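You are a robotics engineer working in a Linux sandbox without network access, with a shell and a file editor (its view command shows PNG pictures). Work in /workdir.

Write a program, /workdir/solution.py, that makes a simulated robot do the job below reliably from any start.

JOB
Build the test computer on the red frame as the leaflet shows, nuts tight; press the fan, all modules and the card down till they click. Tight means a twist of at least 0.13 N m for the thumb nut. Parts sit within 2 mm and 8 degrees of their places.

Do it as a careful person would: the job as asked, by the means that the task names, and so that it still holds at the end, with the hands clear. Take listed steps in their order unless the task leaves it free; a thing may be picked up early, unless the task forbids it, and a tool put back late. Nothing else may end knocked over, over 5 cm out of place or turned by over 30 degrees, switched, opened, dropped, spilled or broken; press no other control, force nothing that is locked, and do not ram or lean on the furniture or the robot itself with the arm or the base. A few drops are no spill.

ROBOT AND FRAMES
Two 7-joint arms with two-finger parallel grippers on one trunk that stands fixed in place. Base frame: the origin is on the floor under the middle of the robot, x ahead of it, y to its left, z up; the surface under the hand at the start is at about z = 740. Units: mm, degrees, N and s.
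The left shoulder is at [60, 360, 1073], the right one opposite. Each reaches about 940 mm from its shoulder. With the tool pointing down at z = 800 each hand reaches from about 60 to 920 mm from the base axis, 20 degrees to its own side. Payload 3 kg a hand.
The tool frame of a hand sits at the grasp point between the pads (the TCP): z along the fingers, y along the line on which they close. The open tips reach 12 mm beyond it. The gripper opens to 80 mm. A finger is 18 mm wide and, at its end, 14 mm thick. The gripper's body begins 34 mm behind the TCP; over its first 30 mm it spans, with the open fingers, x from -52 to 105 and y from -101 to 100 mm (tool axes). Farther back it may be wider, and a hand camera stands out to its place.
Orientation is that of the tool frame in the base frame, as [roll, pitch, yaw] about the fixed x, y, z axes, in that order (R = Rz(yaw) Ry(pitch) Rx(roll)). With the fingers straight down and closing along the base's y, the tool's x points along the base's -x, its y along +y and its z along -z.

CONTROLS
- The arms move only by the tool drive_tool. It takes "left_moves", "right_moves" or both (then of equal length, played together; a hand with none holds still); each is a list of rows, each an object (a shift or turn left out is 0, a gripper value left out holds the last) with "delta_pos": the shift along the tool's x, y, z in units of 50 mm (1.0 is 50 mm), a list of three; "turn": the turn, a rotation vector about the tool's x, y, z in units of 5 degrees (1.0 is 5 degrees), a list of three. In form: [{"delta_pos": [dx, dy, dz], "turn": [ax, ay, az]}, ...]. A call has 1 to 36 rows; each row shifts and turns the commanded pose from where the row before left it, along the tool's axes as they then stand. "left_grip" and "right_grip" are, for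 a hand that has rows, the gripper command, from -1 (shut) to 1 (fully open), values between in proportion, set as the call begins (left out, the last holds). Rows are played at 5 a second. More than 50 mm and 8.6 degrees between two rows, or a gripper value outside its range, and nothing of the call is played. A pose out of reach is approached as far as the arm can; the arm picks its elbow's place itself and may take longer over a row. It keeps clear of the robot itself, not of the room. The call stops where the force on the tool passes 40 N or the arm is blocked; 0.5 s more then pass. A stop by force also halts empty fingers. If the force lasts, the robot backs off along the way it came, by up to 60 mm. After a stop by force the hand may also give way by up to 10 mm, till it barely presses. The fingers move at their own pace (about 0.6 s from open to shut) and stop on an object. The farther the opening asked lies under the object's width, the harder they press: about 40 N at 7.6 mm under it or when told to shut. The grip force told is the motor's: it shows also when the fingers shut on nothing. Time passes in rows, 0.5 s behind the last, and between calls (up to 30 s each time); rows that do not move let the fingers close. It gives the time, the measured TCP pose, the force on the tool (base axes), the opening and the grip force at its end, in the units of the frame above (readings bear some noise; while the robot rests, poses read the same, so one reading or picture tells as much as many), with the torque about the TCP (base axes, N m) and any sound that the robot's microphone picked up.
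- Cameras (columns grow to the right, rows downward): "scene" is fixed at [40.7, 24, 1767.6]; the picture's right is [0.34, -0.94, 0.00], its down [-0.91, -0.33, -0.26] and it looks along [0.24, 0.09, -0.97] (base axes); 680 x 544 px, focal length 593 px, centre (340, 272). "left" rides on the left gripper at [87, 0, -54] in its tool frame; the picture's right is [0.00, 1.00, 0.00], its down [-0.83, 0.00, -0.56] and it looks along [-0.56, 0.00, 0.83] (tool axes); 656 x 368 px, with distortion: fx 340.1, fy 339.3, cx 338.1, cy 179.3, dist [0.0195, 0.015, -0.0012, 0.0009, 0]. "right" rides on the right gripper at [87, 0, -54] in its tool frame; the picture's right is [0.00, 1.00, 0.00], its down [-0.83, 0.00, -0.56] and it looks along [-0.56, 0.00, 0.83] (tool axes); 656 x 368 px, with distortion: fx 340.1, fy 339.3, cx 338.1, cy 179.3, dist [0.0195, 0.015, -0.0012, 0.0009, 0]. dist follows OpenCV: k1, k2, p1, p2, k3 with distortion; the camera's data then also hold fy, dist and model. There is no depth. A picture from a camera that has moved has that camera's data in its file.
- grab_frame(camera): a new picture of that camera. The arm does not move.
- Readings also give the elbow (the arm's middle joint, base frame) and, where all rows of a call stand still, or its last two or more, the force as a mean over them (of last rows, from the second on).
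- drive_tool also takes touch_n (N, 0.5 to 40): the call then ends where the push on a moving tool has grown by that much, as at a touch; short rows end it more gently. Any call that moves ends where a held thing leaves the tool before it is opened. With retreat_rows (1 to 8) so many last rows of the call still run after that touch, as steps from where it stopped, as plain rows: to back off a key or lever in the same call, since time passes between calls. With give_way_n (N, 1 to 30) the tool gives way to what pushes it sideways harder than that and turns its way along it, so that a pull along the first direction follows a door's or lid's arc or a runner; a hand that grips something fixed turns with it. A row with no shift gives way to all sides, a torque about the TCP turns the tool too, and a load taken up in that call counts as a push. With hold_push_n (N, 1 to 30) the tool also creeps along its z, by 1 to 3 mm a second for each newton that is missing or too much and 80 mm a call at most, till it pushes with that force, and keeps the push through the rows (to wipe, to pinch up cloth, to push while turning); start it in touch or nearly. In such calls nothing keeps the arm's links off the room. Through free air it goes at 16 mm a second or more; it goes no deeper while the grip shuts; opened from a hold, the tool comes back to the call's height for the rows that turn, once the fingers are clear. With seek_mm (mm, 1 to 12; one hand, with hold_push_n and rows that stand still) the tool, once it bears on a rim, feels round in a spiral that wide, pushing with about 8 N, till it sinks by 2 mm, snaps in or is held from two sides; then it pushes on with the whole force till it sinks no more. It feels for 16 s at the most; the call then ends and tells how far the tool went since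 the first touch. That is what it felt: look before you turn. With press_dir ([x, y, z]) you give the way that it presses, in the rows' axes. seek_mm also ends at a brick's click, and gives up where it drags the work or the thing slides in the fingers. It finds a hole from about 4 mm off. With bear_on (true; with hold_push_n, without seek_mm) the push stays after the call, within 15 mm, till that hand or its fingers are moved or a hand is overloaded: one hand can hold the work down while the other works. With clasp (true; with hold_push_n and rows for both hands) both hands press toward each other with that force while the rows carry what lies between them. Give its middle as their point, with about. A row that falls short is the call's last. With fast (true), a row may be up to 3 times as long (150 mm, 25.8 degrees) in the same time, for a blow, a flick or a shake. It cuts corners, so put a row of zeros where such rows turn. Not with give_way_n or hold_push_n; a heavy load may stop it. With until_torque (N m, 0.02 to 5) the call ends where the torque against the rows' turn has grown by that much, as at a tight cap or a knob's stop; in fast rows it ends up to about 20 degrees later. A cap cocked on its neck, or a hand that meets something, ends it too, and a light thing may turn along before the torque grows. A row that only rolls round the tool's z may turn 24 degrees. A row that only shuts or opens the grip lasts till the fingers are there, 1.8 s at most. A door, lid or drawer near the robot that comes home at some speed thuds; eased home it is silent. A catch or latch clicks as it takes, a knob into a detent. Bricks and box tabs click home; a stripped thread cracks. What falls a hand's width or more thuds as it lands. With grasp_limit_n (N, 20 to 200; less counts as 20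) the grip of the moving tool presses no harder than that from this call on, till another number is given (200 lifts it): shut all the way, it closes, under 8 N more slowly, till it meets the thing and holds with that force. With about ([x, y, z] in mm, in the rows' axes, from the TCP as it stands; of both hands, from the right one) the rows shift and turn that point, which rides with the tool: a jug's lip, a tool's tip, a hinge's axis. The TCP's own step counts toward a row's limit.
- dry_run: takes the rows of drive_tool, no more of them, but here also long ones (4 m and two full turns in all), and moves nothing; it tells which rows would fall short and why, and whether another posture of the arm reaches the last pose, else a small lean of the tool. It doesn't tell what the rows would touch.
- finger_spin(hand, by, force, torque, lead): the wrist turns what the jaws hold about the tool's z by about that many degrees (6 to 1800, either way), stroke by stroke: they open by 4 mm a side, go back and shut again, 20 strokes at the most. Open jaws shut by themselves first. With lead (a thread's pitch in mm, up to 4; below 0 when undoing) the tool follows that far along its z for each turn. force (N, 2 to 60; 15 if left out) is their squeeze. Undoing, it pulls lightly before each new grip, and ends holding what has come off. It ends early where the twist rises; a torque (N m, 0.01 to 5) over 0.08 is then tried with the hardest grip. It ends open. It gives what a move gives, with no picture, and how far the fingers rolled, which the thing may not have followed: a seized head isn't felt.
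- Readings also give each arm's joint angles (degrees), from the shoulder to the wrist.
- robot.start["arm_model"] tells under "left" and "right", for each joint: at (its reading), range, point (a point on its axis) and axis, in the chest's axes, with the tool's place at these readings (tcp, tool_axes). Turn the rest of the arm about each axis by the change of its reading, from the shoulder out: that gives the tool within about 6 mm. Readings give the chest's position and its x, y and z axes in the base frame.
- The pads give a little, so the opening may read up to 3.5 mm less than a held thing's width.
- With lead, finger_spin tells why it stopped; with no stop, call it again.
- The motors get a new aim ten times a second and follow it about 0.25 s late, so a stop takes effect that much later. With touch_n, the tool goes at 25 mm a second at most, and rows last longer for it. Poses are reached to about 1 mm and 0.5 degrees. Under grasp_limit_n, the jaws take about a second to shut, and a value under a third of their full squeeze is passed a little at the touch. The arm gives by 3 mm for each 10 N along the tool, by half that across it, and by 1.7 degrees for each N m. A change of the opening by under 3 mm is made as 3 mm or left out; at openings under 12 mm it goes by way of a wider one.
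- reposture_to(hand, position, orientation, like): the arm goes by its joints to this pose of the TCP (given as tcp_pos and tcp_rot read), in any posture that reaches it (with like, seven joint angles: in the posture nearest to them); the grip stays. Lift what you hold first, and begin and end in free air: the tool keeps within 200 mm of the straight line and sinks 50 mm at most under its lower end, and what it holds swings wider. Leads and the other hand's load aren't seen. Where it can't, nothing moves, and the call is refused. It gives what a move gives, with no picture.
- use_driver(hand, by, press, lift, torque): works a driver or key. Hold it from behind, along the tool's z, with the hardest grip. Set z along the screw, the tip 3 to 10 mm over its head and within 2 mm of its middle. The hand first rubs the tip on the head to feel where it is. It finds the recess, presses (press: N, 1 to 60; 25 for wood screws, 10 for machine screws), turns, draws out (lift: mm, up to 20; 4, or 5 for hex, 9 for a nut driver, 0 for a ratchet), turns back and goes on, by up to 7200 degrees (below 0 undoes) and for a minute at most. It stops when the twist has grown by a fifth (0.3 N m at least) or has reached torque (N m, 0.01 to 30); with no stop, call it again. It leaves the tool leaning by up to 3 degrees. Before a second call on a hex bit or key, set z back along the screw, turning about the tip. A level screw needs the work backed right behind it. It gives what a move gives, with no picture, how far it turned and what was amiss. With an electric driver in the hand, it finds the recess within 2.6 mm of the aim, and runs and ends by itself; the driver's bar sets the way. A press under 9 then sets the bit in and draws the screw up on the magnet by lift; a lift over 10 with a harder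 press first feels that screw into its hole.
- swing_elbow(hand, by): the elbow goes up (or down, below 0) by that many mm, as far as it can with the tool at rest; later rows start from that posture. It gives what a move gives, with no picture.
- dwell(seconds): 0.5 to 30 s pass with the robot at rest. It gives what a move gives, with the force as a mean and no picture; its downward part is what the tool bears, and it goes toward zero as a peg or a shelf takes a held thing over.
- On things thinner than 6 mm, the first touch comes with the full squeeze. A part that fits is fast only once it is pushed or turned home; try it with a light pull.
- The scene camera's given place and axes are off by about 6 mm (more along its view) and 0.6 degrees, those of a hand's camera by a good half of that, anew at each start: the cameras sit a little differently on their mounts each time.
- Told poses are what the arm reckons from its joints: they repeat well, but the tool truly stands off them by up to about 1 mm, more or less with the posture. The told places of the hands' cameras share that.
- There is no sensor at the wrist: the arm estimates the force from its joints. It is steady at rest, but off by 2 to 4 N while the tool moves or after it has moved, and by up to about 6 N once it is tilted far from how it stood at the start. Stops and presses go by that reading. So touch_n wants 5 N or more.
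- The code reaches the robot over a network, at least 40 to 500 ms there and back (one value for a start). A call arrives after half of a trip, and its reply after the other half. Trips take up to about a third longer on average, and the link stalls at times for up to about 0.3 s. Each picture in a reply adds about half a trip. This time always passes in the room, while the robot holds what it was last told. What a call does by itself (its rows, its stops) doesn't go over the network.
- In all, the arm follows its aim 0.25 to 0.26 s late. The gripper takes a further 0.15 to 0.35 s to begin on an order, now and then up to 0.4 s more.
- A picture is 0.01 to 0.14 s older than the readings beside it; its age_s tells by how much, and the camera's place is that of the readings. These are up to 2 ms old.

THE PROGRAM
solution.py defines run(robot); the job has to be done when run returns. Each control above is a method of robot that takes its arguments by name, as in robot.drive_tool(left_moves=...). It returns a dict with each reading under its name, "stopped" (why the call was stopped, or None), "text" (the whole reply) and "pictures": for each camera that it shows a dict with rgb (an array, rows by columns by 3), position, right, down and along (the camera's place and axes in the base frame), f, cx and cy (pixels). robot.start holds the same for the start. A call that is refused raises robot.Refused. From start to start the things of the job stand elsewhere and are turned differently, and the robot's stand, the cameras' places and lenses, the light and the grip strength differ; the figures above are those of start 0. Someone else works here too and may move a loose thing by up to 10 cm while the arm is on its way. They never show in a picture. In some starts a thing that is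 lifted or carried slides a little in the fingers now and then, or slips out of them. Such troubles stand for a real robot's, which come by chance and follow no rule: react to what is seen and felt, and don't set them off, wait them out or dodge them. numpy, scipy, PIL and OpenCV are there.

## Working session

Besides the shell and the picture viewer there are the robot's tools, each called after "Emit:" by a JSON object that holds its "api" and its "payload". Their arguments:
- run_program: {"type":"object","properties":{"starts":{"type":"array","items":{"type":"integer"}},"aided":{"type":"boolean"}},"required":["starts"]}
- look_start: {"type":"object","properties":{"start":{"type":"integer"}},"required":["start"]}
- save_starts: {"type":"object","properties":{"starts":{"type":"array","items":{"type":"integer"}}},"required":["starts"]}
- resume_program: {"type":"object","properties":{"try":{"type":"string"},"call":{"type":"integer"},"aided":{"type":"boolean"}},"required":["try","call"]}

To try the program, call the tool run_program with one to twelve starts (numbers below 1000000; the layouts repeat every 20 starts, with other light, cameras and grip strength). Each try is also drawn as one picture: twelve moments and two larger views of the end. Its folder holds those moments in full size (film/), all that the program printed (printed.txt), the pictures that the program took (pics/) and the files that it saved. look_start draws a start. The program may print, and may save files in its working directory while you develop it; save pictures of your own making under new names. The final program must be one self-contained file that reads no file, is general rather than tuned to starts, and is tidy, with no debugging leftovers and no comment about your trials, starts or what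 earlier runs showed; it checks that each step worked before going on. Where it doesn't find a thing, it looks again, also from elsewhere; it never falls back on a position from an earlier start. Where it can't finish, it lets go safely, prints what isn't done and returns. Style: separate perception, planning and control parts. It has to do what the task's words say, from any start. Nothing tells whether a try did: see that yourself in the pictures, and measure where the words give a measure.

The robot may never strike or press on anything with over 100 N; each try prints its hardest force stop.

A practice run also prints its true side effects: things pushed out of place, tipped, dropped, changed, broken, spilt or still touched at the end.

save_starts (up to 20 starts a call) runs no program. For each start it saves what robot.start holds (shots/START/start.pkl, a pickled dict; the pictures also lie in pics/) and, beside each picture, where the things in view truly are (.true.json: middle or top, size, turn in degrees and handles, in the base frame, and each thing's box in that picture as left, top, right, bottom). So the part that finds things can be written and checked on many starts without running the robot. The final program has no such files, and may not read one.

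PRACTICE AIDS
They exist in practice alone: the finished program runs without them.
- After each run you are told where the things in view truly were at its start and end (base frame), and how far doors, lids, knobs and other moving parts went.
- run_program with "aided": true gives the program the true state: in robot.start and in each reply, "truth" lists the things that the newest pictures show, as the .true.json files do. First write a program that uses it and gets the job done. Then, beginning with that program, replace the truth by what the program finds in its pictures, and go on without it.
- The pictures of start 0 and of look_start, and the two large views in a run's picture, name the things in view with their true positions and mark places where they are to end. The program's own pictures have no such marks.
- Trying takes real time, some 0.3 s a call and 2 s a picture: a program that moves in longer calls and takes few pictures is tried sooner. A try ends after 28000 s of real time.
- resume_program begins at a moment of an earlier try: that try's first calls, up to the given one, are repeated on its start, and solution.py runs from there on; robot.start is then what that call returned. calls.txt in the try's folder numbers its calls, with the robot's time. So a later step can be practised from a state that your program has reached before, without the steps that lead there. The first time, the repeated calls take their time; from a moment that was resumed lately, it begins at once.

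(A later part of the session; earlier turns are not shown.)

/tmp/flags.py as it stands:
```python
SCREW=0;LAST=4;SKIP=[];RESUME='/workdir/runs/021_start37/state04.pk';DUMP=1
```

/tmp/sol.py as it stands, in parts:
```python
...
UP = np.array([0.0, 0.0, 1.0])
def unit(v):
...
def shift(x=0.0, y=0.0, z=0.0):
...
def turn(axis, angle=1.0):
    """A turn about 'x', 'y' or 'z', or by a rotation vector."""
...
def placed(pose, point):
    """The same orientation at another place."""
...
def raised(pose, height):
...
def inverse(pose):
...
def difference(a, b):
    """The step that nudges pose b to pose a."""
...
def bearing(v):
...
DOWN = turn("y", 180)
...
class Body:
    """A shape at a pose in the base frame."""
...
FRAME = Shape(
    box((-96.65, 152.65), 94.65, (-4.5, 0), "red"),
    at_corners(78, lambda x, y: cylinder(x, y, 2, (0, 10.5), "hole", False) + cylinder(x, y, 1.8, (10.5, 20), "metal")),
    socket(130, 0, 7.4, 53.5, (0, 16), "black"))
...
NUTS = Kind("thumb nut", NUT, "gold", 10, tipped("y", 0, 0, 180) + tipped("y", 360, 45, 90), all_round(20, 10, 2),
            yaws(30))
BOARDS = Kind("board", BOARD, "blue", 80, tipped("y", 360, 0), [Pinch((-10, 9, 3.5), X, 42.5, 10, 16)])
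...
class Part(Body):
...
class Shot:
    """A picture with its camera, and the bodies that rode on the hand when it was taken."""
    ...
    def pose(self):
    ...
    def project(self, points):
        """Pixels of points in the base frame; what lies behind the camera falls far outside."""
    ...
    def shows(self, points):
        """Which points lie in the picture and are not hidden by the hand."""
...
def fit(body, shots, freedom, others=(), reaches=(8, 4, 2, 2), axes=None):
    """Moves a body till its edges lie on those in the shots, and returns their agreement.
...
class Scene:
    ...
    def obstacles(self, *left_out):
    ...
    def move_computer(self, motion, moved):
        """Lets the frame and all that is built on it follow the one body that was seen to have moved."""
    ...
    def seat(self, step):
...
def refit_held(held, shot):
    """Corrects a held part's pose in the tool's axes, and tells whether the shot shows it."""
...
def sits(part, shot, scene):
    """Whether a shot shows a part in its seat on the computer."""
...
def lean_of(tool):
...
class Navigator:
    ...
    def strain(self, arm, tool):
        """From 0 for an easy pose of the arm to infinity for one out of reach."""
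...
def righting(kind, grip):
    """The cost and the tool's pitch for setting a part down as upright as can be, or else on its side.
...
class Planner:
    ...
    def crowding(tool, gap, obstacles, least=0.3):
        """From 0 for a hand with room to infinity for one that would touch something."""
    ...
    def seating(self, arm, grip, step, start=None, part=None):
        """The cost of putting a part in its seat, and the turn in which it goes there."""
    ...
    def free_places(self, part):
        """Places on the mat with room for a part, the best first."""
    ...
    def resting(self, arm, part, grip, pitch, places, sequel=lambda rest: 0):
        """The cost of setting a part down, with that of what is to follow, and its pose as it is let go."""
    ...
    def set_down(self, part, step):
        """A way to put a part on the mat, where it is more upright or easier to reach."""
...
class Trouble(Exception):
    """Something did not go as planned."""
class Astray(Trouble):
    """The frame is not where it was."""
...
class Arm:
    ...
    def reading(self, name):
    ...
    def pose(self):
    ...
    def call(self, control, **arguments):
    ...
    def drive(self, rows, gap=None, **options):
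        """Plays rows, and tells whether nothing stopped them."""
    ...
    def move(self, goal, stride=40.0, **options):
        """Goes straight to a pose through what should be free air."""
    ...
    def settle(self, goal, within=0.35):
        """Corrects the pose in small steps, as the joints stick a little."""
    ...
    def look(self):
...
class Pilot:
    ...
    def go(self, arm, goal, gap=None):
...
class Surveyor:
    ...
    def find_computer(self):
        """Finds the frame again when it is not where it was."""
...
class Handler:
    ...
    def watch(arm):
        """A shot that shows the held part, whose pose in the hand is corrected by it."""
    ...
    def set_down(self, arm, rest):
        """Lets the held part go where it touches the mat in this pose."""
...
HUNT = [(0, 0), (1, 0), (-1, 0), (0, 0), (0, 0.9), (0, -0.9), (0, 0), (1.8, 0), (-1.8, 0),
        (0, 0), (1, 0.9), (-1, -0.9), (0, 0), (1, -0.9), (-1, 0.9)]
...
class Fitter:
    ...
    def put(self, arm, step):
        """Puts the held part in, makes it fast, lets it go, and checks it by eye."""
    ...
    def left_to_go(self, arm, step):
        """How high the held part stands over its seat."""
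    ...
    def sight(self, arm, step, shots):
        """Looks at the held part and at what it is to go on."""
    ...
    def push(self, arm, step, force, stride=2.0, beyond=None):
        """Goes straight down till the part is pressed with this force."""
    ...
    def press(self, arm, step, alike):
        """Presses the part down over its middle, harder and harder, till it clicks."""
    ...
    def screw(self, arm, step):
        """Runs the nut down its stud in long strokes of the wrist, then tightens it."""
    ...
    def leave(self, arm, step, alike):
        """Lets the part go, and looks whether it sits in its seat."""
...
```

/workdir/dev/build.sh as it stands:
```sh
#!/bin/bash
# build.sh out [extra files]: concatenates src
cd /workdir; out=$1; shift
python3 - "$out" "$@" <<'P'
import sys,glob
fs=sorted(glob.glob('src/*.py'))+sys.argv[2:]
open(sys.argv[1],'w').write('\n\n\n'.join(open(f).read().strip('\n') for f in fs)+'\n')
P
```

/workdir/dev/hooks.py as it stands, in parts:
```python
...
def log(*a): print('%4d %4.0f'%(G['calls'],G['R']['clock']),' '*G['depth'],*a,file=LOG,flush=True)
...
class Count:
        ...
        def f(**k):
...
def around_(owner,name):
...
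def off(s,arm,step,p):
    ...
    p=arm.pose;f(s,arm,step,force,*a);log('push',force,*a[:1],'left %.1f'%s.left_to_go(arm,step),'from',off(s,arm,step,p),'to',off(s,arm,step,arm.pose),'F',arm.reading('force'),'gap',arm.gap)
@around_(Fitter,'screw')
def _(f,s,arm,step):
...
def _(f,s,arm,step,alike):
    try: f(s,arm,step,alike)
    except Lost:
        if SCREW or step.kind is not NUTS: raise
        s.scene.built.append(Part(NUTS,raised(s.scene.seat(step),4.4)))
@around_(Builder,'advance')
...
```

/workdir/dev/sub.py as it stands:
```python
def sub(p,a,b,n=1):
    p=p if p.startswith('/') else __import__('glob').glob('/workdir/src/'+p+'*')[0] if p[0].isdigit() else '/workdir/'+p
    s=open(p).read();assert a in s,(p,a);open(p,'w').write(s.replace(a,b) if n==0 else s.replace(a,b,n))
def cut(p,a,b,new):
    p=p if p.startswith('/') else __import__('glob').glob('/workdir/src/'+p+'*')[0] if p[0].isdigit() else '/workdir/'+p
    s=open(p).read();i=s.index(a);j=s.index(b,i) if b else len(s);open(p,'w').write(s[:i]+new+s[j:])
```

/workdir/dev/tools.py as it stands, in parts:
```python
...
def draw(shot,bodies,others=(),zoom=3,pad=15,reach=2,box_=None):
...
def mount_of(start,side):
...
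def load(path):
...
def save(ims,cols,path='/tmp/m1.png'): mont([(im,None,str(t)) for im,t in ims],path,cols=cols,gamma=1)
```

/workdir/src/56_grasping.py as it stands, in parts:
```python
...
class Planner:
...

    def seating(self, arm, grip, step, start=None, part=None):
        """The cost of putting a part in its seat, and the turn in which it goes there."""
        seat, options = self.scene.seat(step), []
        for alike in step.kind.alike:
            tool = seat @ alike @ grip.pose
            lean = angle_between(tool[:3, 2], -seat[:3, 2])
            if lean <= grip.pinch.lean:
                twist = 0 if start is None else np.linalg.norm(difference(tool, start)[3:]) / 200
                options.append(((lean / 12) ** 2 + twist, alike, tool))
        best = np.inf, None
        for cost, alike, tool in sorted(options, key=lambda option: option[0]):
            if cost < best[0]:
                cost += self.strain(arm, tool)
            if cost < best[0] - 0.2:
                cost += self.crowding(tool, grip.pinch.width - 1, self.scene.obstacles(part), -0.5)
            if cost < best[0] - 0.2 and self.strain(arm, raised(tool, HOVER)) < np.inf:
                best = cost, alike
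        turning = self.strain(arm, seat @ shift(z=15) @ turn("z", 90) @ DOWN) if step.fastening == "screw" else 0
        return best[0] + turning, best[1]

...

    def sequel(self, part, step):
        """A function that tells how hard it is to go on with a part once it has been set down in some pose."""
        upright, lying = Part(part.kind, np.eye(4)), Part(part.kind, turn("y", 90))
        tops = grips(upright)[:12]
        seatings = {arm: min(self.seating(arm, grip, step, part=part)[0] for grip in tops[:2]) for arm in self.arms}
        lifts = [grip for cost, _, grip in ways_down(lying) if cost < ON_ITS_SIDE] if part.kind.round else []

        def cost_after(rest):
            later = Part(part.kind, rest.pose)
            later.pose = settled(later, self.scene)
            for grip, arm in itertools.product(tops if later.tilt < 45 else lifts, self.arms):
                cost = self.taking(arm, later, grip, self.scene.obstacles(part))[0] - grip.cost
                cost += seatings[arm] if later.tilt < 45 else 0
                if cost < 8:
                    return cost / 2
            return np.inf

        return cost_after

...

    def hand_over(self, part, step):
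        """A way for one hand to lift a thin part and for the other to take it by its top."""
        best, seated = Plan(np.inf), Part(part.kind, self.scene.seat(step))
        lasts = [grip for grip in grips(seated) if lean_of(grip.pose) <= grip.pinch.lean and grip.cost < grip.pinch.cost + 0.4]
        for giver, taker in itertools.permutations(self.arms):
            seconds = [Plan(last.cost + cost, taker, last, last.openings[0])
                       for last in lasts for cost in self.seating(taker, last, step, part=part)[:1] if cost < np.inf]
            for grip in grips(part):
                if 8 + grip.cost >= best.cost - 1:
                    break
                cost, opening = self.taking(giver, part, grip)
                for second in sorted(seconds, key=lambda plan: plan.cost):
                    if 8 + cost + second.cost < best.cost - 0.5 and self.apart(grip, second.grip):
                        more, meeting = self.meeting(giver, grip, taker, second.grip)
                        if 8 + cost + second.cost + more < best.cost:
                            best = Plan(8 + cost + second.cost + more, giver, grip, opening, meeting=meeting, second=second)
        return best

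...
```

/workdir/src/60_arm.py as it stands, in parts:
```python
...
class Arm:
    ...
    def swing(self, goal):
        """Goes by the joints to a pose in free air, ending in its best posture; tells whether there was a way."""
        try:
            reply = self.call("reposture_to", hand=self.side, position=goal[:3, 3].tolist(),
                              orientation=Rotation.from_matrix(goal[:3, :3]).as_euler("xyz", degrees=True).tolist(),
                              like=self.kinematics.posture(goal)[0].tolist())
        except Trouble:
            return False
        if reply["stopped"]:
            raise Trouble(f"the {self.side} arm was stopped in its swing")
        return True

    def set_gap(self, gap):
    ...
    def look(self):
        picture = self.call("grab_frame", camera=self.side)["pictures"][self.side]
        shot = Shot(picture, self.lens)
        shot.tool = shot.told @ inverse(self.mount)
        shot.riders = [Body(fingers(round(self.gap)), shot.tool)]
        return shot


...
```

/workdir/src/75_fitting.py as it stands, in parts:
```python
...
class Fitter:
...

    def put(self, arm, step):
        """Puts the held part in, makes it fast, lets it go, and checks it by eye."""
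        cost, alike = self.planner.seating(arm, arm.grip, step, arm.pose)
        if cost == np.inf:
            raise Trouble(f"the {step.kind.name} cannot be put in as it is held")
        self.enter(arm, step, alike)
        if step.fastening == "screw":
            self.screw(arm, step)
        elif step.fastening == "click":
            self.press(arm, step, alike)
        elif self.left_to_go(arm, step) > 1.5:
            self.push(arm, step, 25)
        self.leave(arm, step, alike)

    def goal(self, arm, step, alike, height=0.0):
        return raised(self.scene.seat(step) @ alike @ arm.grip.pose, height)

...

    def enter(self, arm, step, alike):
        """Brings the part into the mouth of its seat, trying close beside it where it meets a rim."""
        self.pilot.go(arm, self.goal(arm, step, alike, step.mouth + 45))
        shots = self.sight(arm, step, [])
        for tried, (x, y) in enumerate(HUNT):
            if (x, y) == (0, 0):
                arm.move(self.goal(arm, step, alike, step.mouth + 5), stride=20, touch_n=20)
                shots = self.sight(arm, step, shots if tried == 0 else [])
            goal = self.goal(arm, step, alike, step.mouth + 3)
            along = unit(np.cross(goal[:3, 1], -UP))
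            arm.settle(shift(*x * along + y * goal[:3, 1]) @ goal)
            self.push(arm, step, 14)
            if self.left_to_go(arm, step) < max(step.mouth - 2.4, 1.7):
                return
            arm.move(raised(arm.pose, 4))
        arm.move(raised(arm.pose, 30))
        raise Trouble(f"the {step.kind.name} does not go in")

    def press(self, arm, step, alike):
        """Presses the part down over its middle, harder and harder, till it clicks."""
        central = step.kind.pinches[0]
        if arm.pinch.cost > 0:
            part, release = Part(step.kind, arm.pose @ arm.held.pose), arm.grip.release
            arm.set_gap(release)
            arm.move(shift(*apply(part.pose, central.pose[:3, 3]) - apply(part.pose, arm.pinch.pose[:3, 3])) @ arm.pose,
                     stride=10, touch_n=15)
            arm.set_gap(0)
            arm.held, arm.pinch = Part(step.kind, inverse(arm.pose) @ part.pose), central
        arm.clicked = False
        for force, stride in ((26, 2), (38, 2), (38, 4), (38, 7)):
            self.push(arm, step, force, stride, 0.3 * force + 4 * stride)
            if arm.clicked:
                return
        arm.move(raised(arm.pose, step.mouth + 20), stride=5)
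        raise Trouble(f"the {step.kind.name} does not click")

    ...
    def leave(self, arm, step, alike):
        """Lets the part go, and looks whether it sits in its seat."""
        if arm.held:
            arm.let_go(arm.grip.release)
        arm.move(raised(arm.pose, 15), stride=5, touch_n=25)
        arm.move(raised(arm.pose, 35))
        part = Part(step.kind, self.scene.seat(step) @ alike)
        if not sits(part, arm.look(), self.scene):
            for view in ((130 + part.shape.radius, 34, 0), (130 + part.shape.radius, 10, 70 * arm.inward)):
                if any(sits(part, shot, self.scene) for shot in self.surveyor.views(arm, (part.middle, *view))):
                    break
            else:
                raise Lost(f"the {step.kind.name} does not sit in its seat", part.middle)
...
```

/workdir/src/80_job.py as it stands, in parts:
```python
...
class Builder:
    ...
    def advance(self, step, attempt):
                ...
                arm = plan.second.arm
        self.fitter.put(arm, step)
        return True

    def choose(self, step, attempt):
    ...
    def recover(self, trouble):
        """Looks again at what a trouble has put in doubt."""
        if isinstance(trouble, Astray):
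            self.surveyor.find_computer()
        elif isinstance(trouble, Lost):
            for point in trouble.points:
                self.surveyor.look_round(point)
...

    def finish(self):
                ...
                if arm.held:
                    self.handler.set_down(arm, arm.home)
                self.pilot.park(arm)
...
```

View /tmp/m1.png

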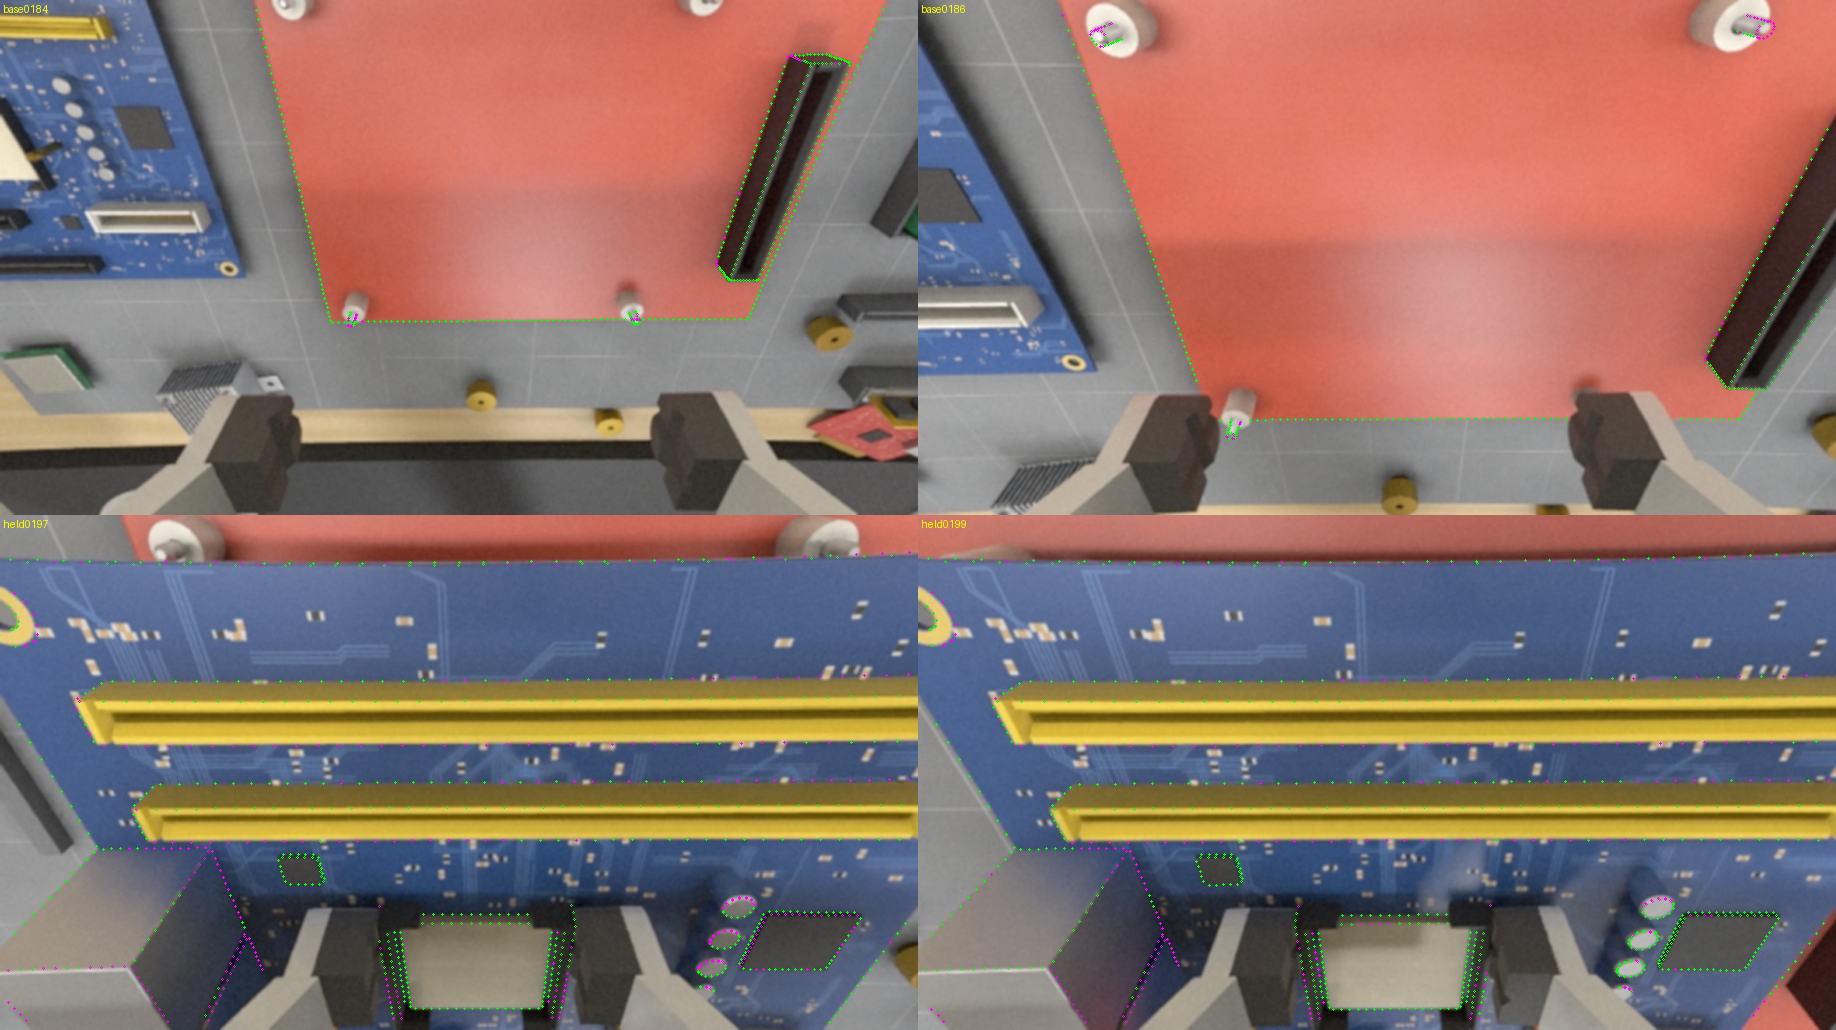

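```bash
cd /workdir && cat > /tmp/a1.py <<'E'
from tools import *
ims=[]
base,shots,scene=load('024_start37/base0186')
s=shots[-1];st=base.pose.copy();fit(base,shots,np.array([1.5, 1.5, 0.4, 0.1, 0.1, 0.7]),scene.bodies,(6,3,2));scene.move_computer(base.pose@inverse(st),base)
print(base.pose[:3,3])
held,shot=load('024_start37/held0197');refit_held(held,shot)
B=Part(BOARDS,shot.tool@held.pose);print('board',B.pose[:3,3])
for nm,sh,oth in (('186',s,[]),('184',shots[0],[]),('197',shot,[B])):
  for p in scene.built:
    q=Part(p.kind,p.pose)
    if sh.shows(q.cloud).mean()<.2: continue
    sc=fit(q,[sh],np.array([3,3,.1,.1,.1,.1]),[scene.frame]+oth,(8,4,2,2));print(nm,p.pose[:3,3],'%.2f'%sc,q.pose[:3,3]-p.pose[:3,3])
    c=sh.project(p.pose[:3,3]).astype(int)
    if nm!='184': ims.append((draw(sh,[p,scene.frame]+oth,zoom=6,box_=(max(c[0]-45,0),max(c[1]-35,0),c[0]+45,max(c[1],0)+35)),nm))
save(ims,3)
E
dev/py /tmp/a1.py
```

```text
[426.01  77.4  756.99]
board [426.39  73.9  823.95]
186 [504.34 155.06 763.08] 0.55 [-0.28  0.74  0.  ]
186 [503.72  -0.94 762.38] 0.50 [-0.44 -0.04  0.  ]
186 [348.34 155.68 763.6 ] 0.71 [ 0.15 -0.22  0.  ]
184 [504.34 155.06 763.08] 0.62 [-0.79  1.11  0.  ]
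184 [348.34 155.68 763.6 ] 0.73 [-0.34  0.09  0.  ]
184 [347.72  -0.32 762.89] 0.61 [-0.51  0.05  0.  ]
197 [504.34 155.06 763.08] 0.47 [-0.4  0.4  0. ]
197 [503.72  -0.94 762.38] 0.55 [-0.56 -0.07  0.  ]
197 [347.72  -0.32 762.89] 0.00 [0. 0. 0.]
```

View /tmp/m1.png

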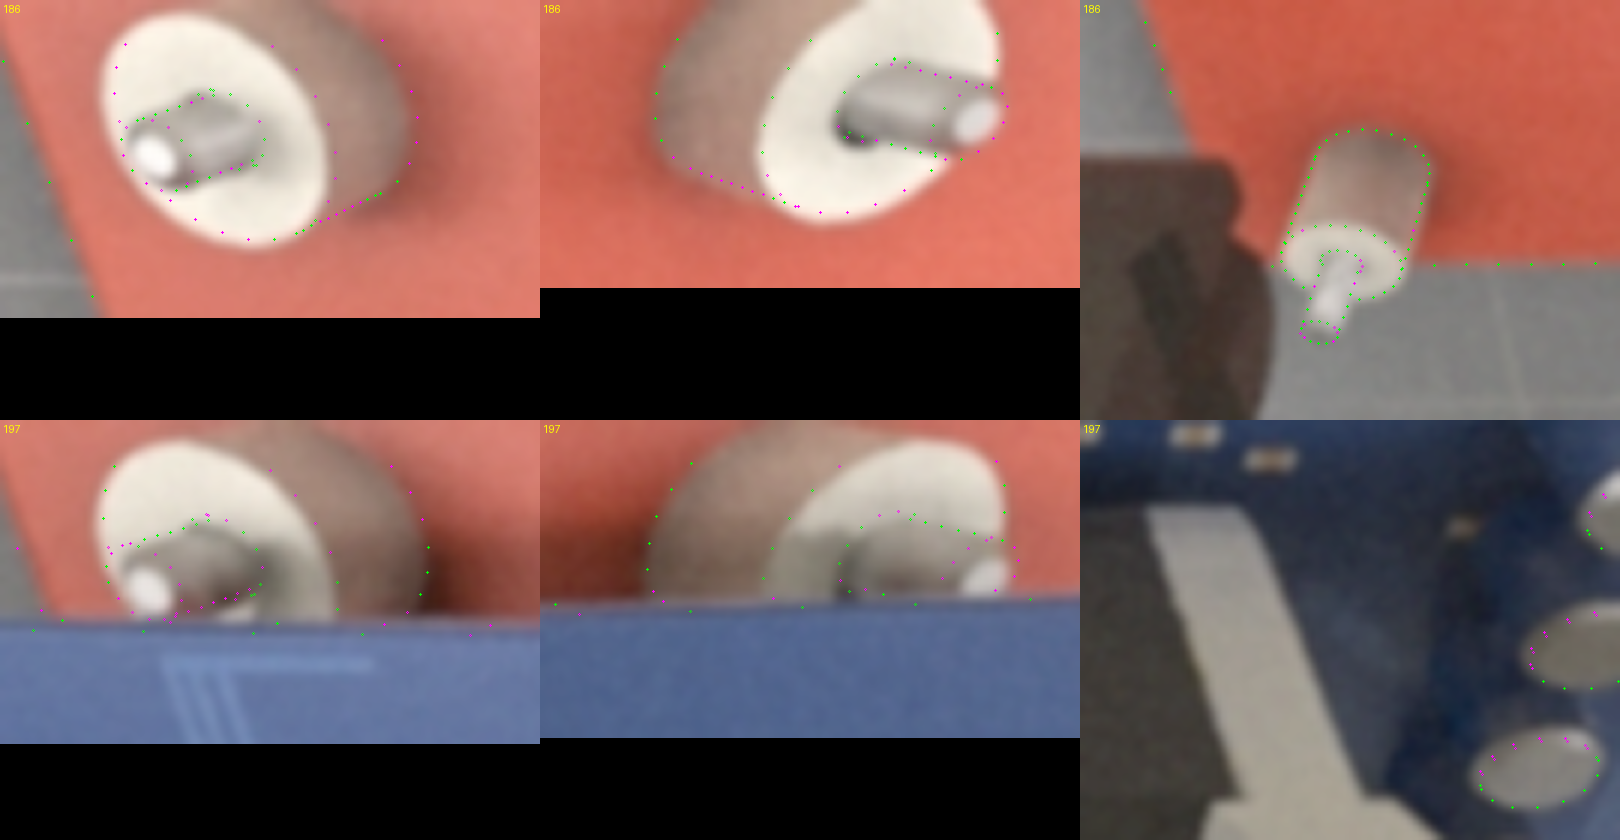

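```bash
cd /workdir && sed -n 180,200p runs/024_start37/calls.txt | cut -c1-260; cat > /tmp/a1.py <<'E'
from tools import *
for r in ('021_start37','021_start26','021_start39','021_start20'):
    st=load(r+'/state00')
    for l,m,p in st[3]: print(r,m[:3,3],m[:3,2],m[:3,1])
for k in (17,6,19,0): print(mount_of(k,'left')[:3,3],mount_of(k,'right')[:3,3])
E
dev/py /tmp/a1.py
```

```text
180 299.5 s grab_frame
181 300.9 s drive_tool
182 304.3 s reposture_to
183 305.8 s drive_tool
184 306.0 s grab_frame
185 307.9 s drive_tool
186 308.1 s grab_frame
187 310.6 s drive_tool
188 310.8 s grab_frame
189 314.2 s drive_tool
190 314.4 s grab_frame
191 316.7 s drive_tool
192 318.4 s drive_tool
193 320.3 s drive_tool
194 321.8 s drive_tool
195 324.1 s reposture_to
196 326.1 s drive_tool
197 326.3 s grab_frame
198 328.1 s drive_tool
199 328.3 s grab_frame
200 329.7 s drive_tool
021_start37 [ 86.9   0.5 -54. ] [-0.56 -0.    0.83] [-0.83 -0.   -0.56]
021_start37 [ 86.39  -1.4  -53.65] [-0.56 -0.    0.83] [-0.83 -0.   -0.56]
021_start26 [ 86.4  -0.4 -53.7] [-0.56  0.    0.83] [-0.83 -0.   -0.56]
021_start26 [ 87.     1.05 -53.5 ] [-0.56  0.    0.83] [-0.83 -0.   -0.56]
021_start39 [ 86.3   -0.25 -54.  ] [-0.56 -0.    0.83] [-0.83  0.   -0.56]
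021_start39 [ 87.19   0.8  -53.65] [-0.56 -0.    0.83] [-0.83  0.   -0.56]
021_start20 [ 86.4  -0.5 -53.6] [-0.56  0.    0.83] [-0.83 -0.   -0.56]
021_start20 [ 87.3   1.  -53.7] [-0.56 -0.    0.83] [-0.83 -0.   -0.56]
[ 85.5   0.6 -53.5] [ 87.2  -0.4 -54. ]
[ 87.5  -0.4 -53.2] [ 85.9   0.2 -53.9]
[ 86.6   -1.25 -53.5 ] [ 86.41   0.64 -53.95]
[ 87.4  -0.3 -53.3] [ 86.3   0.1 -53.3]
```

```bash
cd /workdir && cat > /tmp/x2.py <<'E'
@around_(Arm,'look')
def _(f,arm):
    s=f(arm);m=inverse(arm.pose)@s.told
    log('look',arm.side,'tcp',arm.pose[:3,3],'yaw %d lean %d'%(bearing(arm.pose[:3,0]),lean_of(arm.pose)),'mount',np.round(m[:3,3],2).tolist(),np.round(difference(m,arm.mount),2).tolist(),'world',np.round(difference(s.tool,arm.pose)[:3],2).tolist());return s
@around_(Surveyor,'take_stock')
def _(f,s,shots):
    for arm in s.arms[::-1]:
        for yaw in (0,90*arm.inward,180*arm.inward,-60*arm.inward):
            try:
                s.pilot.go(arm,placed(turn('z',yaw)@DOWN,(430,80,900)));arm.look()
            except Trouble as t: log(t)
    raise SystemExit
E
dev/mk EXTRA=/tmp/x2.py DUMP=0
```

```text
(no output)
```

Emit:
{"api": "run_program", "payload": {"starts": [37], "aided": true}}

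```text
start 37: the program ran to its end; ended at 73 s after 38 calls; force stops 0; side effects: none; picture: runs/025_start37/film.png
truly, at the start (base frame, mm): nylon spacer middle [355.0, 412.0, 746.0], turned 43.0 degrees; nylon spacer middle [336.0, 230.0, 754.0], turned 112.0 degrees; nylon spacer middle [327.0, -215.0, 754.0], turned 41.0 degrees; nylon spacer middle [542.0, 11.0, 754.0], turned 146.0 degrees; blue main board middle [449.0, 302.0, 770.0], turned -90.0 degrees; processor middle [291.0, 360.0, 757.0], turned -85.0 degrees; alloy heat sink middle [264.0, 260.0, 763.0], turned -81.0 degrees; test drive middle [466.0, -232.0, 783.0], turned -90.0 degrees; clock cell middle [416.0, -275.0, 758.0], turned 0.0 degrees; thumb nut middle [223.0, -9.0, 747.0], turned -118.0 degrees; thumb nut middle [320.0, -126.0, 755.0], turned -23.0 degrees; thumb nut middle [560.0, -156.0, 747.0], turned 178.0 degrees; thumb nut middle [263.0, 84.0, 755.0], turned -151.0 degrees; cooler fan middle [275.0, -316.0, 753.0], turned 144.0 degrees; green memory module middle [461.0, -130.0, 764.0], turned 0.0 degrees; green memory module middle [461.0, -176.0, 764.0], turned 0.0 degrees
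truly, at the end (base frame, mm): nylon spacer middle [355.0, 412.0, 746.0], turned 43.0 degrees; nylon spacer middle [336.0, 230.0, 754.0], turned 112.0 degrees; nylon spacer middle [327.0, -215.0, 754.0], turned 41.0 degrees; nylon spacer middle [542.0, 11.0, 754.0], turned 146.0 degrees; blue main board middle [449.0, 302.0, 770.0], turned -90.0 degrees; processor middle [291.0, 360.0, 757.0], turned -85.0 degrees; alloy heat sink middle [264.0, 260.0, 763.0], turned -81.0 degrees; test drive middle [466.0, -232.0, 783.0], turned -90.0 degrees; clock cell middle [416.0, -275.0, 758.0], turned 0.0 degrees; thumb nut middle [223.0, -9.0, 747.0], turned -118.0 degrees; thumb nut middle [320.0, -126.0, 755.0], turned -23.0 degrees; thumb nut middle [560.0, -156.0, 747.0], turned 178.0 degrees; thumb nut middle [263.0, 84.0, 755.0], turned -151.0 degrees; cooler fan middle [275.0, -316.0, 753.0], turned 144.0 degrees; green memory module middle [461.0, -130.0, 764.0], turned 0.0 degrees; green memory module middle [461.0, -176.0, 764.0], turned 0.0 degrees
```

```bash
cd /workdir && cat runs/025_start37/log.txt | cut -c1-200
```

```text
   3    5  look left tcp [ 559.3   31.1 1107.7] yaw 179 lean 34 mount [86.03, -0.87, -53.58] [-0.36, 0.53, 0.07, 0.0, 0.04, -0.0] world [0.19, 0.53, -0.29]
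   5    8  look left tcp [426.8  70.3 902.2] yaw 99 lean 10 mount [85.8, 0.04, -54.29] [-0.59, 1.44, -0.65, -0.01, 0.09, -0.27] world [1.93, -0.26, 0.41]
   7   11  look left tcp [519.5  49.2 978.8] yaw 179 lean 34 mount [86.21, -0.76, -53.78] [-0.18, 0.64, -0.13, -0.03, 0.05, 0.02] world [0.14, 0.64, -0.03]
   9   14  look left tcp [353.  318.2 978.6] yaw 179 lean 33 mount [86.52, -1.46, -53.75] [0.13, -0.06, -0.1, -0.05, 0.04, -0.02] world [-0.12, 0.01, 0.13]
  11   16  look left tcp [513.  318.5 978.5] yaw 179 lean 33 mount [86.26, -0.96, -53.96] [-0.13, 0.44, -0.31, -0.08, 0.01, -0.0] world [0.27, 0.51, 0.18]
  11   16  calib 0.75 0.85 [ 0.8 -0.7 -4.2  0.3  0.2  0.2] [426.8  77.9 757. ] -89.93 5
  14   23  look right tcp [423.4  28.4 907.2] yaw -100 lean 10 mount [86.7, 0.12, -54.34] [-0.2, -0.38, -0.34, 0.01, -0.07, 0.0] world [0.45, 0.26, 0.39]
  16   25  look right tcp [359.6  46.2 978.6] yaw -179 lean 33 mount [86.91, 0.55, -53.61] [0.01, 0.05, 0.39, -0.06, 0.06, -0.08] world [-0.33, 0.22, -0.36]
  18   28  look right tcp [ 356.5 -222.8  978.4] yaw 179 lean 34 mount [87.02, 0.57, -53.72] [0.12, 0.07, 0.28, -0.07, 0.02, -0.0] world [-0.29, 0.14, -0.18]
  20   31  look right tcp [ 516.  -223.3  978.8] yaw 179 lean 34 mount [86.87, 0.57, -53.74] [-0.03, 0.07, 0.26, -0.06, 0.03, -0.05] world [-0.17, 0.19, -0.26]
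  20   31  calib 0.71 0.86 [ 1.2  0.4  2.2  0.2 -0.   0. ] [426.2  79.  757.8] -89.99 4
  23   38  look left tcp [430.   79.7 899.5] yaw 179 lean 0 mount [85.99, -0.76, -53.6] [-0.41, 0.64, 0.05, 0.08, 0.03, 0.07] world [0.38, 0.47, -0.09]
  25   41  look left tcp [430.2  79.8 899.7] yaw 89 lean 0 mount [85.29, 0.11, -53.65] [-1.1, 1.51, -0.0, -0.01, 0.12, -0.07] world [1.62, -0.99, -0.18]
  27   45  look left tcp [430.   80.  900.1] yaw 0 lean 0 mount [87.19, 1.1, -53.55] [0.8, 2.5, 0.1, 0.08, 0.05, -0.08] world [0.85, -2.55, -0.18]
  29   51  look left tcp [430.   79.9 900. ] yaw -120 lean 0 mount [87.32, -1.08, -53.65] [0.93, 0.32, 0.0, 0.06, 0.09, 0.01] world [-0.73, -0.75, -0.15]
  32   59  look right tcp [430.7  80.  899.8] yaw 179 lean 0 mount [87.29, 0.95, -53.8] [0.39, 0.45, 0.2, -0.05, -0.0, -0.02] world [-0.39, 0.52, -0.2]
  34   63  look right tcp [430.4  80.3 899.7] yaw -90 lean 0 mount [86.0, 0.44, -54.05] [-0.9, -0.06, -0.05, 0.03, -0.02, 0.09] world [0.22, 0.92, 0.08]
  36   66  look right tcp [430.3  80.1 899.6] yaw 0 lean 0 mount [86.49, -0.66, -53.85] [-0.41, -1.16, 0.15, 0.08, 0.09, 0.01] world [-0.32, 1.25, -0.28]
  38   73  look right tcp [430.8  80.2 899.6] yaw 120 lean 0 mount [87.54, 0.22, -54.0] [0.64, -0.28, 0.0, -0.02, 0.07, -0.09] world [-0.47, 0.54, -0.1]
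```

```bash
cd /workdir
cat > /tmp/e.py <<'E'
from sub import *
sub('60','''        picture = self.call("grab_frame", camera=self.side)["pictures"][self.side]
        shot = Shot(picture, self.lens)
        shot.tool = shot.told @ inverse(self.mount)
''','''        """A shot whose camera is tied to the TCP's reading, so that both share the arm's error."""
        shot = Shot(self.call("grab_frame", camera=self.side)["pictures"][self.side], self.lens)
        shot.tool = placed(shot.told @ inverse(self.mount), self.pose[:3, 3])
        shot.told = shot.tool @ self.mount
''')
E
dev/py /tmp/e.py; cat > /tmp/x2.py <<'E'
@around_(Arm,'call')
def _(f,arm,c,**k):
    r=f(arm,c,**k)
    if c=='grab_frame' and G['calls']<4: log(list(r.keys()),r['text'])
    return r
@around_(Surveyor,'take_stock')
def _(f,s,shots):
    for arm in s.arms[::-1]:
        for yaw in (0,90*arm.inward,180*arm.inward,-60*arm.inward):
            try:
                p=s.scene.frame.pose
                s.pilot.go(arm,placed(turn('z',yaw)@DOWN,p[:3,3]+(0,0,100)));sh=arm.look()
                b=Body(FRAME,p);sc=fit(b,[sh],np.array([3,3,2,.1,.1,1]),[],(8,4,2,2));log(arm.side,yaw,'%.2f'%sc,b.pose[:3,3],'%.2f'%bearing(b.pose[:3,0]))
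            except Trouble as t: log(t)
    raise SystemExit
E
dev/mk EXTRA=/tmp/x2.py DUMP=0
```

```text
(no output)
```

Emit:
{"api": "run_program", "payload": {"starts": [37,39], "aided": true}}

```text
start 37: the program ran to its end; ended at 87 s after 53 calls; force stops 0; side effects: none; picture: runs/026_start37/film.png
truly, at the start (base frame, mm): nylon spacer middle [355.0, 412.0, 746.0], turned 43.0 degrees; nylon spacer middle [336.0, 230.0, 754.0], turned 112.0 degrees; nylon spacer middle [327.0, -215.0, 754.0], turned 41.0 degrees; nylon spacer middle [542.0, 11.0, 754.0], turned 146.0 degrees; blue main board middle [449.0, 302.0, 770.0], turned -90.0 degrees; processor middle [291.0, 360.0, 757.0], turned -85.0 degrees; alloy heat sink middle [264.0, 260.0, 763.0], turned -81.0 degrees; test drive middle [466.0, -232.0, 783.0], turned -90.0 degrees; clock cell middle [416.0, -275.0, 758.0], turned 0.0 degrees; thumb nut middle [223.0, -9.0, 747.0], turned -118.0 degrees; thumb nut middle [320.0, -126.0, 755.0], turned -23.0 degrees; thumb nut middle [560.0, -156.0, 747.0], turned 178.0 degrees; thumb nut middle [263.0, 84.0, 755.0], turned -151.0 degrees; cooler fan middle [275.0, -316.0, 753.0], turned 144.0 degrees; green memory module middle [461.0, -130.0, 764.0], turned 0.0 degrees; green memory module middle [461.0, -176.0, 764.0], turned 0.0 degrees
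truly, at the end (base frame, mm): nylon spacer middle [355.0, 412.0, 746.0], turned 43.0 degrees; nylon spacer middle [336.0, 230.0, 754.0], turned 112.0 degrees; nylon spacer middle [327.0, -215.0, 754.0], turned 41.0 degrees; nylon spacer middle [542.0, 11.0, 754.0], turned 146.0 degrees; blue main board middle [449.0, 302.0, 770.0], turned -90.0 degrees; processor middle [291.0, 360.0, 757.0], turned -85.0 degrees; alloy heat sink middle [264.0, 260.0, 763.0], turned -81.0 degrees; test drive middle [466.0, -232.0, 783.0], turned -90.0 degrees; clock cell middle [416.0, -275.0, 758.0], turned 0.0 degrees; thumb nut middle [223.0, -9.0, 747.0], turned -118.0 degrees; thumb nut middle [320.0, -126.0, 755.0], turned -23.0 degrees; thumb nut middle [560.0, -156.0, 747.0], turned 178.0 degrees; thumb nut middle [263.0, 84.0, 755.0], turned -151.0 degrees; cooler fan middle [275.0, -316.0, 753.0], turned 144.0 degrees; green memory module middle [461.0, -130.0, 764.0], turned 0.0 degrees; green memory module middle [461.0, -176.0, 764.0], turned 0.0 degrees

start 39: the program ran to its end; ended at 103 s after 53 calls; force stops 0; side effects: none; picture: runs/026_start39/film.png
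truly, at the start (base frame, mm): nylon spacer middle [337.0, -48.0, 754.0], turned -41.0 degrees; nylon spacer middle [397.0, 311.0, 746.0], turned -15.0 degrees; nylon spacer middle [275.0, -21.0, 746.0], turned -126.0 degrees; nylon spacer middle [409.0, -224.0, 754.0], turned 170.0 degrees; blue main board middle [499.0, 202.0, 770.0], turned -90.0 degrees; processor middle [341.0, 260.0, 757.0], turned -85.0 degrees; alloy heat sink middle [317.0, 183.0, 763.0], turned 148.0 degrees; test drive middle [516.0, -332.0, 783.0], turned -90.0 degrees; clock cell middle [466.0, -375.0, 758.0], turned 0.0 degrees; thumb nut middle [271.0, 53.0, 747.0], turned -8.0 degrees; thumb nut middle [321.0, 82.0, 755.0], turned -123.0 degrees; thumb nut middle [317.0, -10.0, 755.0], turned 86.0 degrees; thumb nut middle [353.0, -13.0, 755.0], turned -6.0 degrees; cooler fan middle [375.0, -408.0, 754.0], turned 174.0 degrees; green memory module middle [511.0, -230.0, 764.0], turned 0.0 degrees; green memory module middle [511.0, -276.0, 764.0], turned 0.0 degrees
truly, at the end (base frame, mm): nylon spacer middle [337.0, -48.0, 754.0], turned -41.0 degrees; nylon spacer middle [397.0, 311.0, 746.0], turned -15.0 degrees; nylon spacer middle [275.0, -21.0, 746.0], turned -126.0 degrees; nylon spacer middle [409.0, -224.0, 754.0], turned 170.0 degrees; blue main board middle [499.0, 202.0, 770.0], turned -90.0 degrees; processor middle [341.0, 260.0, 757.0], turned -85.0 degrees; alloy heat sink middle [317.0, 183.0, 763.0], turned 148.0 degrees; test drive middle [516.0, -332.0, 783.0], turned -90.0 degrees; clock cell middle [466.0, -375.0, 758.0], turned 0.0 degrees; thumb nut middle [271.0, 53.0, 747.0], turned -8.0 degrees; thumb nut middle [321.0, 82.0, 755.0], turned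 -123.0 degrees; thumb nut middle [317.0, -10.0, 755.0], turned 86.0 degrees; thumb nut middle [353.0, -13.0, 755.0], turned -6.0 degrees; cooler fan middle [375.0, -408.0, 754.0], turned 174.0 degrees; green memory module middle [511.0, -230.0, 764.0], turned 0.0 degrees; green memory module middle [511.0, -276.0, 764.0], turned 0.0 degrees
```

```bash
cd /workdir && cat runs/026_start3*/log.txt | cut -c1-300
```

```text
   3    5  ['stopped', 'text', 'taken', 'truth', 'pictures'] taken
  11   16  calib 0.77 0.86 [ 0.6 -0.4 -4.3  0.4  0.3  0.3] [425.5  78.5 757.1] -89.96 5
  20   29  calib 0.73 0.86 [ 1.5  0.6  2.2  0.3 -0.2  0.1] [426.2  78.2 757.5] -89.98 4
  24   37  left 0 0.75 [425.3  78.  757.4] -89.91
  28   42  left -90 0.73 [425.6  78.6 757. ] -90.03
  32   48  left -180 0.79 [426.4  78.1 757.6] -90.03
  36   57  left 60 0.77 [425.8  78.5 757.2] -90.03
  41   67  right 0 0.68 [426.   77.6 757.6] -89.86
  45   72  right 90 0.82 [426.2  78.1 757.7] -89.99
  49   78  right 180 0.72 [426.6  77.9 757.9] -90.06
  53   87  right -60 0.70 [426.1  78.3 757.1] -90.01
   3    5  ['stopped', 'text', 'taken', 'truth', 'pictures'] taken
  11   18  calib 0.76 0.84 [-3.1  3.1 -3.4 -0.2 -0.1  0.5] [475.5 -22.3 756.9] -90.06 5
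  20   35  calib 0.76 0.82 [ 2.2 -1.5 -5.1  0.4  0.6  0.1] [475.1 -22.2 757.1] -90.08 4
  24   45  left 0 0.77 [475.  -21.9 757.4] -89.95
  28   52  left -90 0.73 [475.4 -23.5 756.6] -90.11
  32   58  left -180 0.78 [474.9 -22.8 757.4] -90.09
  36   68  left 60 0.78 [474.8 -21.3 757.2] -90.10
  41   79  right 0 0.75 [475.2 -22.4 757.5] -89.95
  45   86  right 90 0.80 [475.3 -22.7 757.7] -90.08
  49   93  right 180 0.78 [476.3 -22.9 758. ] -90.14
  53  102  right -60 0.76 [475.9 -22.  757.4] -90.05
```

```bash
cd /workdir && cat > /tmp/e.py <<'E'
from sub import *
cut('75','HUNT = ','PITCH','HUNT = [(0, 0), (0, 0), (1, 0), (-1, 0)]  # where to aim beside a seat, try by try\n')
cut('75','    def enter(','    def press(','''    def entered(self, arm, step, goal):
        return self.left_to_go(arm, step) < max(step.mouth - 2.4, 1.7) and np.linalg.norm(difference(goal, arm.pose)[3:]) < 3

    def enter(self, arm, step, alike):
        """Brings the part into the mouth of its seat, feeling round for it where it meets a rim."""
        self.pilot.go(arm, self.goal(arm, step, alike, step.mouth + 45))
        shots = self.sight(arm, step, [])
        for x, y in HUNT:
            arm.move(self.goal(arm, step, alike, step.mouth + 5), stride=20, touch_n=20)
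            self.sight(arm, step, shots)
            goal, shots = self.goal(arm, step, alike, step.mouth + 3), []
            arm.settle(shift(*x * unit(np.cross(goal[:3, 1], -UP)) + y * goal[:3, 1]) @ goal)
            self.push(arm, step, 14)
            if not self.entered(arm, step, goal):
                arm.drive([{}] * 3, hold_push_n=12, seek_mm=3, press_dir=(-UP @ arm.pose[:3, :3]).tolist())
            if self.entered(arm, step, goal):
                return
            arm.move(placed(goal, (*arm.pose[:2, 3], goal[2, 3] + 4)), stride=5)
        arm.move(raised(arm.pose, 30))
        raise Astray(f"the {step.kind.name} does not go in")

''')
sub('75','''        if not sits(part, arm.look(), self.scene):''','''        if not sits(part, arm.look(), self.scene) and not step.fastening:''')
sub('75','''        """Lets the part go, and looks whether it sits in its seat."""''','''        """Lets the part go, and looks whether it sits in its seat, unless a click or the twist has told so."""''')
sub('80','''        """Looks again at what a trouble has put in doubt."""
''','''        """Looks again at what a trouble has put in doubt."""
        for arm in self.arms:
            if trouble and arm.held:
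                self.handler.watch(arm)
''')
sub('80','''        elif isinstance(trouble, Lost):''','''        if isinstance(trouble, Lost):''')
sub('80','''        self.fitter.put(arm, step)
        return True
''','''        if self.fitter.put(arm, step):
            return True
        self.handler.put_back(arm)
        self.surveyor.find_computer()
        return False
''')
cut('75','    def put(','    def goal(','''    def put(self, arm, step):
        """Puts the held part in, makes it fast and lets it go; tells whether that could be done as it is held."""
        cost, alike = self.planner.seating(arm, arm.grip, step, arm.pose, slack=12)
        if cost == np.inf or not self.enter(arm, step, alike):
            return False
        if step.fastening == "screw":
            self.screw(arm, step)
        elif step.fastening == "click":
            if not self.press(arm, step):
                return False
        elif self.left_to_go(arm, step) > 1.5:
            self.push(arm, step, 25)
        self.leave(arm, step, alike)
        return True

''')
sub('75','''                return
            arm.move(placed(goal''','''                return True
            arm.move(placed(goal''')
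sub('75','''        raise Astray(f"the {step.kind.name} does not go in")''','''        return False''')
sub('75','def press(self, arm, step, alike):','def press(self, arm, step):')
sub('75','''            if arm.clicked:
                return
''','''            if arm.clicked:
                return True
''')
sub('75','''        raise Trouble(f"the {step.kind.name} does not click")''','''        return False''')
sub('56','''start=None, part=None):
        """The cost of putting a part in its seat, and the turn in which it goes there."""''','''start=None, part=None, slack=0):
        """The cost of putting a part in its seat, and the turn in which it goes there."""''')
sub('56','if lean <= grip.pinch.lean:','if lean <= grip.pinch.lean + slack * (grip.pinch.lean > 0):')
sub('70','''    def hand_over(self''','''    def put_back(self, arm):
        """Sets the held part down where it came from, or else wherever it can be as it is held."""
        rest = self.planner.way_back(arm)
        if rest is None:
            raise Trouble(f"there is no place to set the {arm.held.kind.name} down")
        self.planner.failed.append((arm, arm.home @ arm.grip.pose))
        self.set_down(arm, rest)

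    def hand_over(self''')
sub('56','''    def sequel(self''','''    def way_back(self, arm):
        """A pose in which the held part can be let go."""
        part, grip = Part(arm.held.kind, arm.home), arm.grip
        tool = part.pose @ grip.pose
        if self.strain(arm, tool) + self.crowding(tool, grip.openings[1], self.scene.obstacles(), -1) < np.inf:
            return part.pose
        return self.resting(arm, part, grip, righting(part.kind, grip)[1] or 0, self.free_places(part))[1]

    def sequel(self''')
sub('80','self.handler.set_down(arm, arm.home)','self.handler.put_back(arm)')
sub('dev/hooks.py','''@around_(Fitter,'screw')''','''@around_(Fitter,'entered')
def _(f,s,arm,step,goal):
    r=f(s,arm,step,goal)
    if not r or G.get('ne'): log('entered',r,'left %.1f'%s.left_to_go(arm,step),off(s,arm,step,arm.pose))
    G['ne']=not r;return r
@around_(Fitter,'screw')''')
sub('dev/hooks.py','''    try: f(s,arm,step,alike)
    except Lost:
        if SCREW or step.kind is not NUTS: raise
        s.scene.built.append(Part(NUTS,raised(s.scene.seat(step),4.4)))''','''    f(s,arm,step,alike)
    if not SCREW and step.kind is NUTS: s.scene.built[-1].pose=raised(s.scene.seat(step),4.4)''')
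E
dev/py /tmp/e.py; cat dev/t_plan.py; rm -f /tmp/scene*.pkl
```

```text
from tools import *
class A:
    def __init__(s,side,st):
        chest=frame_from(*st["chest axes"][1:],st["chest position"]);s.side=side;s.kinematics=Kinematics(st["arm_model"][side],chest);s.parked=False;s.held=None;s.pose=placed(DOWN,(400,0,1000));s.gap=80
def scene_of(k):
    f=f'/tmp/scene{k}.pkl';names={v.name:v for v in KIT}
    if not os.path.exists(f):
        S,F,T=survey(k);F.pose[2,3]=758;sc=Scene();sc.lay_out(F);V=TopView(S,sc)
        for kind,n in KIT.items(): sc.loose+=find_parts(kind,n,S,V,sc)[:n]
        pickle.dump((F.pose,[(p.kind.name,p.pose) for p in sc.loose]),open(f,'wb'))
    F,P=pickle.load(open(f,'rb'));sc=Scene();sc.lay_out(Body(FRAME,F));sc.loose=[Part(names[n],p) for n,p in P];return sc
def job(k):
    sc=scene_of(k);st=pickle.load(open(f'/workdir/shots/{k}/start.pkl','rb'));arms=[A(s,st) for s in ('left','right')];pl=Planner(Navigator(sc,arms));out=[];t0=time.time()
    for step in STEPS:
        ps=[p for p in sc.loose if p.kind is step.kind];s='-'
        if ps:
            p=ps[0];s=''
            for _ in range(4):
                t1=time.time();P=pl.plan(p,step)
                if P.cost==np.inf: s+='FAIL';break
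                s+='%s%d'%(P.arm.side[0].upper(),P.cost)+('^%d'%lean_of(p.pose@P.grip.pose) if lean_of(p.pose@P.grip.pose)>10 else '')+('(%ds)'%(time.time()-t1) if time.time()-t1>5 else '')
                if P.meeting is not None: s+='H x%d'%P.second.grip.pinch.pose[0,3]
                if P.rest is None: break
                t=Part(p.kind,P.rest);s+='>t%d>'%t.tilt;p.pose=settled(t,sc)
            sc.loose.remove(p)
        sc.built.append(Part(step.kind,sc.seat(step)));out.append(step.kind.name.split()[-1][:3]+':'+s if step.kind not in (SPACERS,NUTS) else s)
    return f'{k} {time.time()-t0:.0f}s '+' '.join(out)
if __name__=='__main__':
    from multiprocessing import Pool
    cv2.setNumThreads(1)
    for r in Pool(2).imap(job,[int(a) for a in sys.argv[1:]] or LAYOUTS): print(r,flush=True)
```

```bash
cd /workdir && dev/mk SCREW=0 && (timeout 3000 dev/py dev/t_plan.py > /tmp/plan.txt 2>&1 &)
```

```text
(no output)
```

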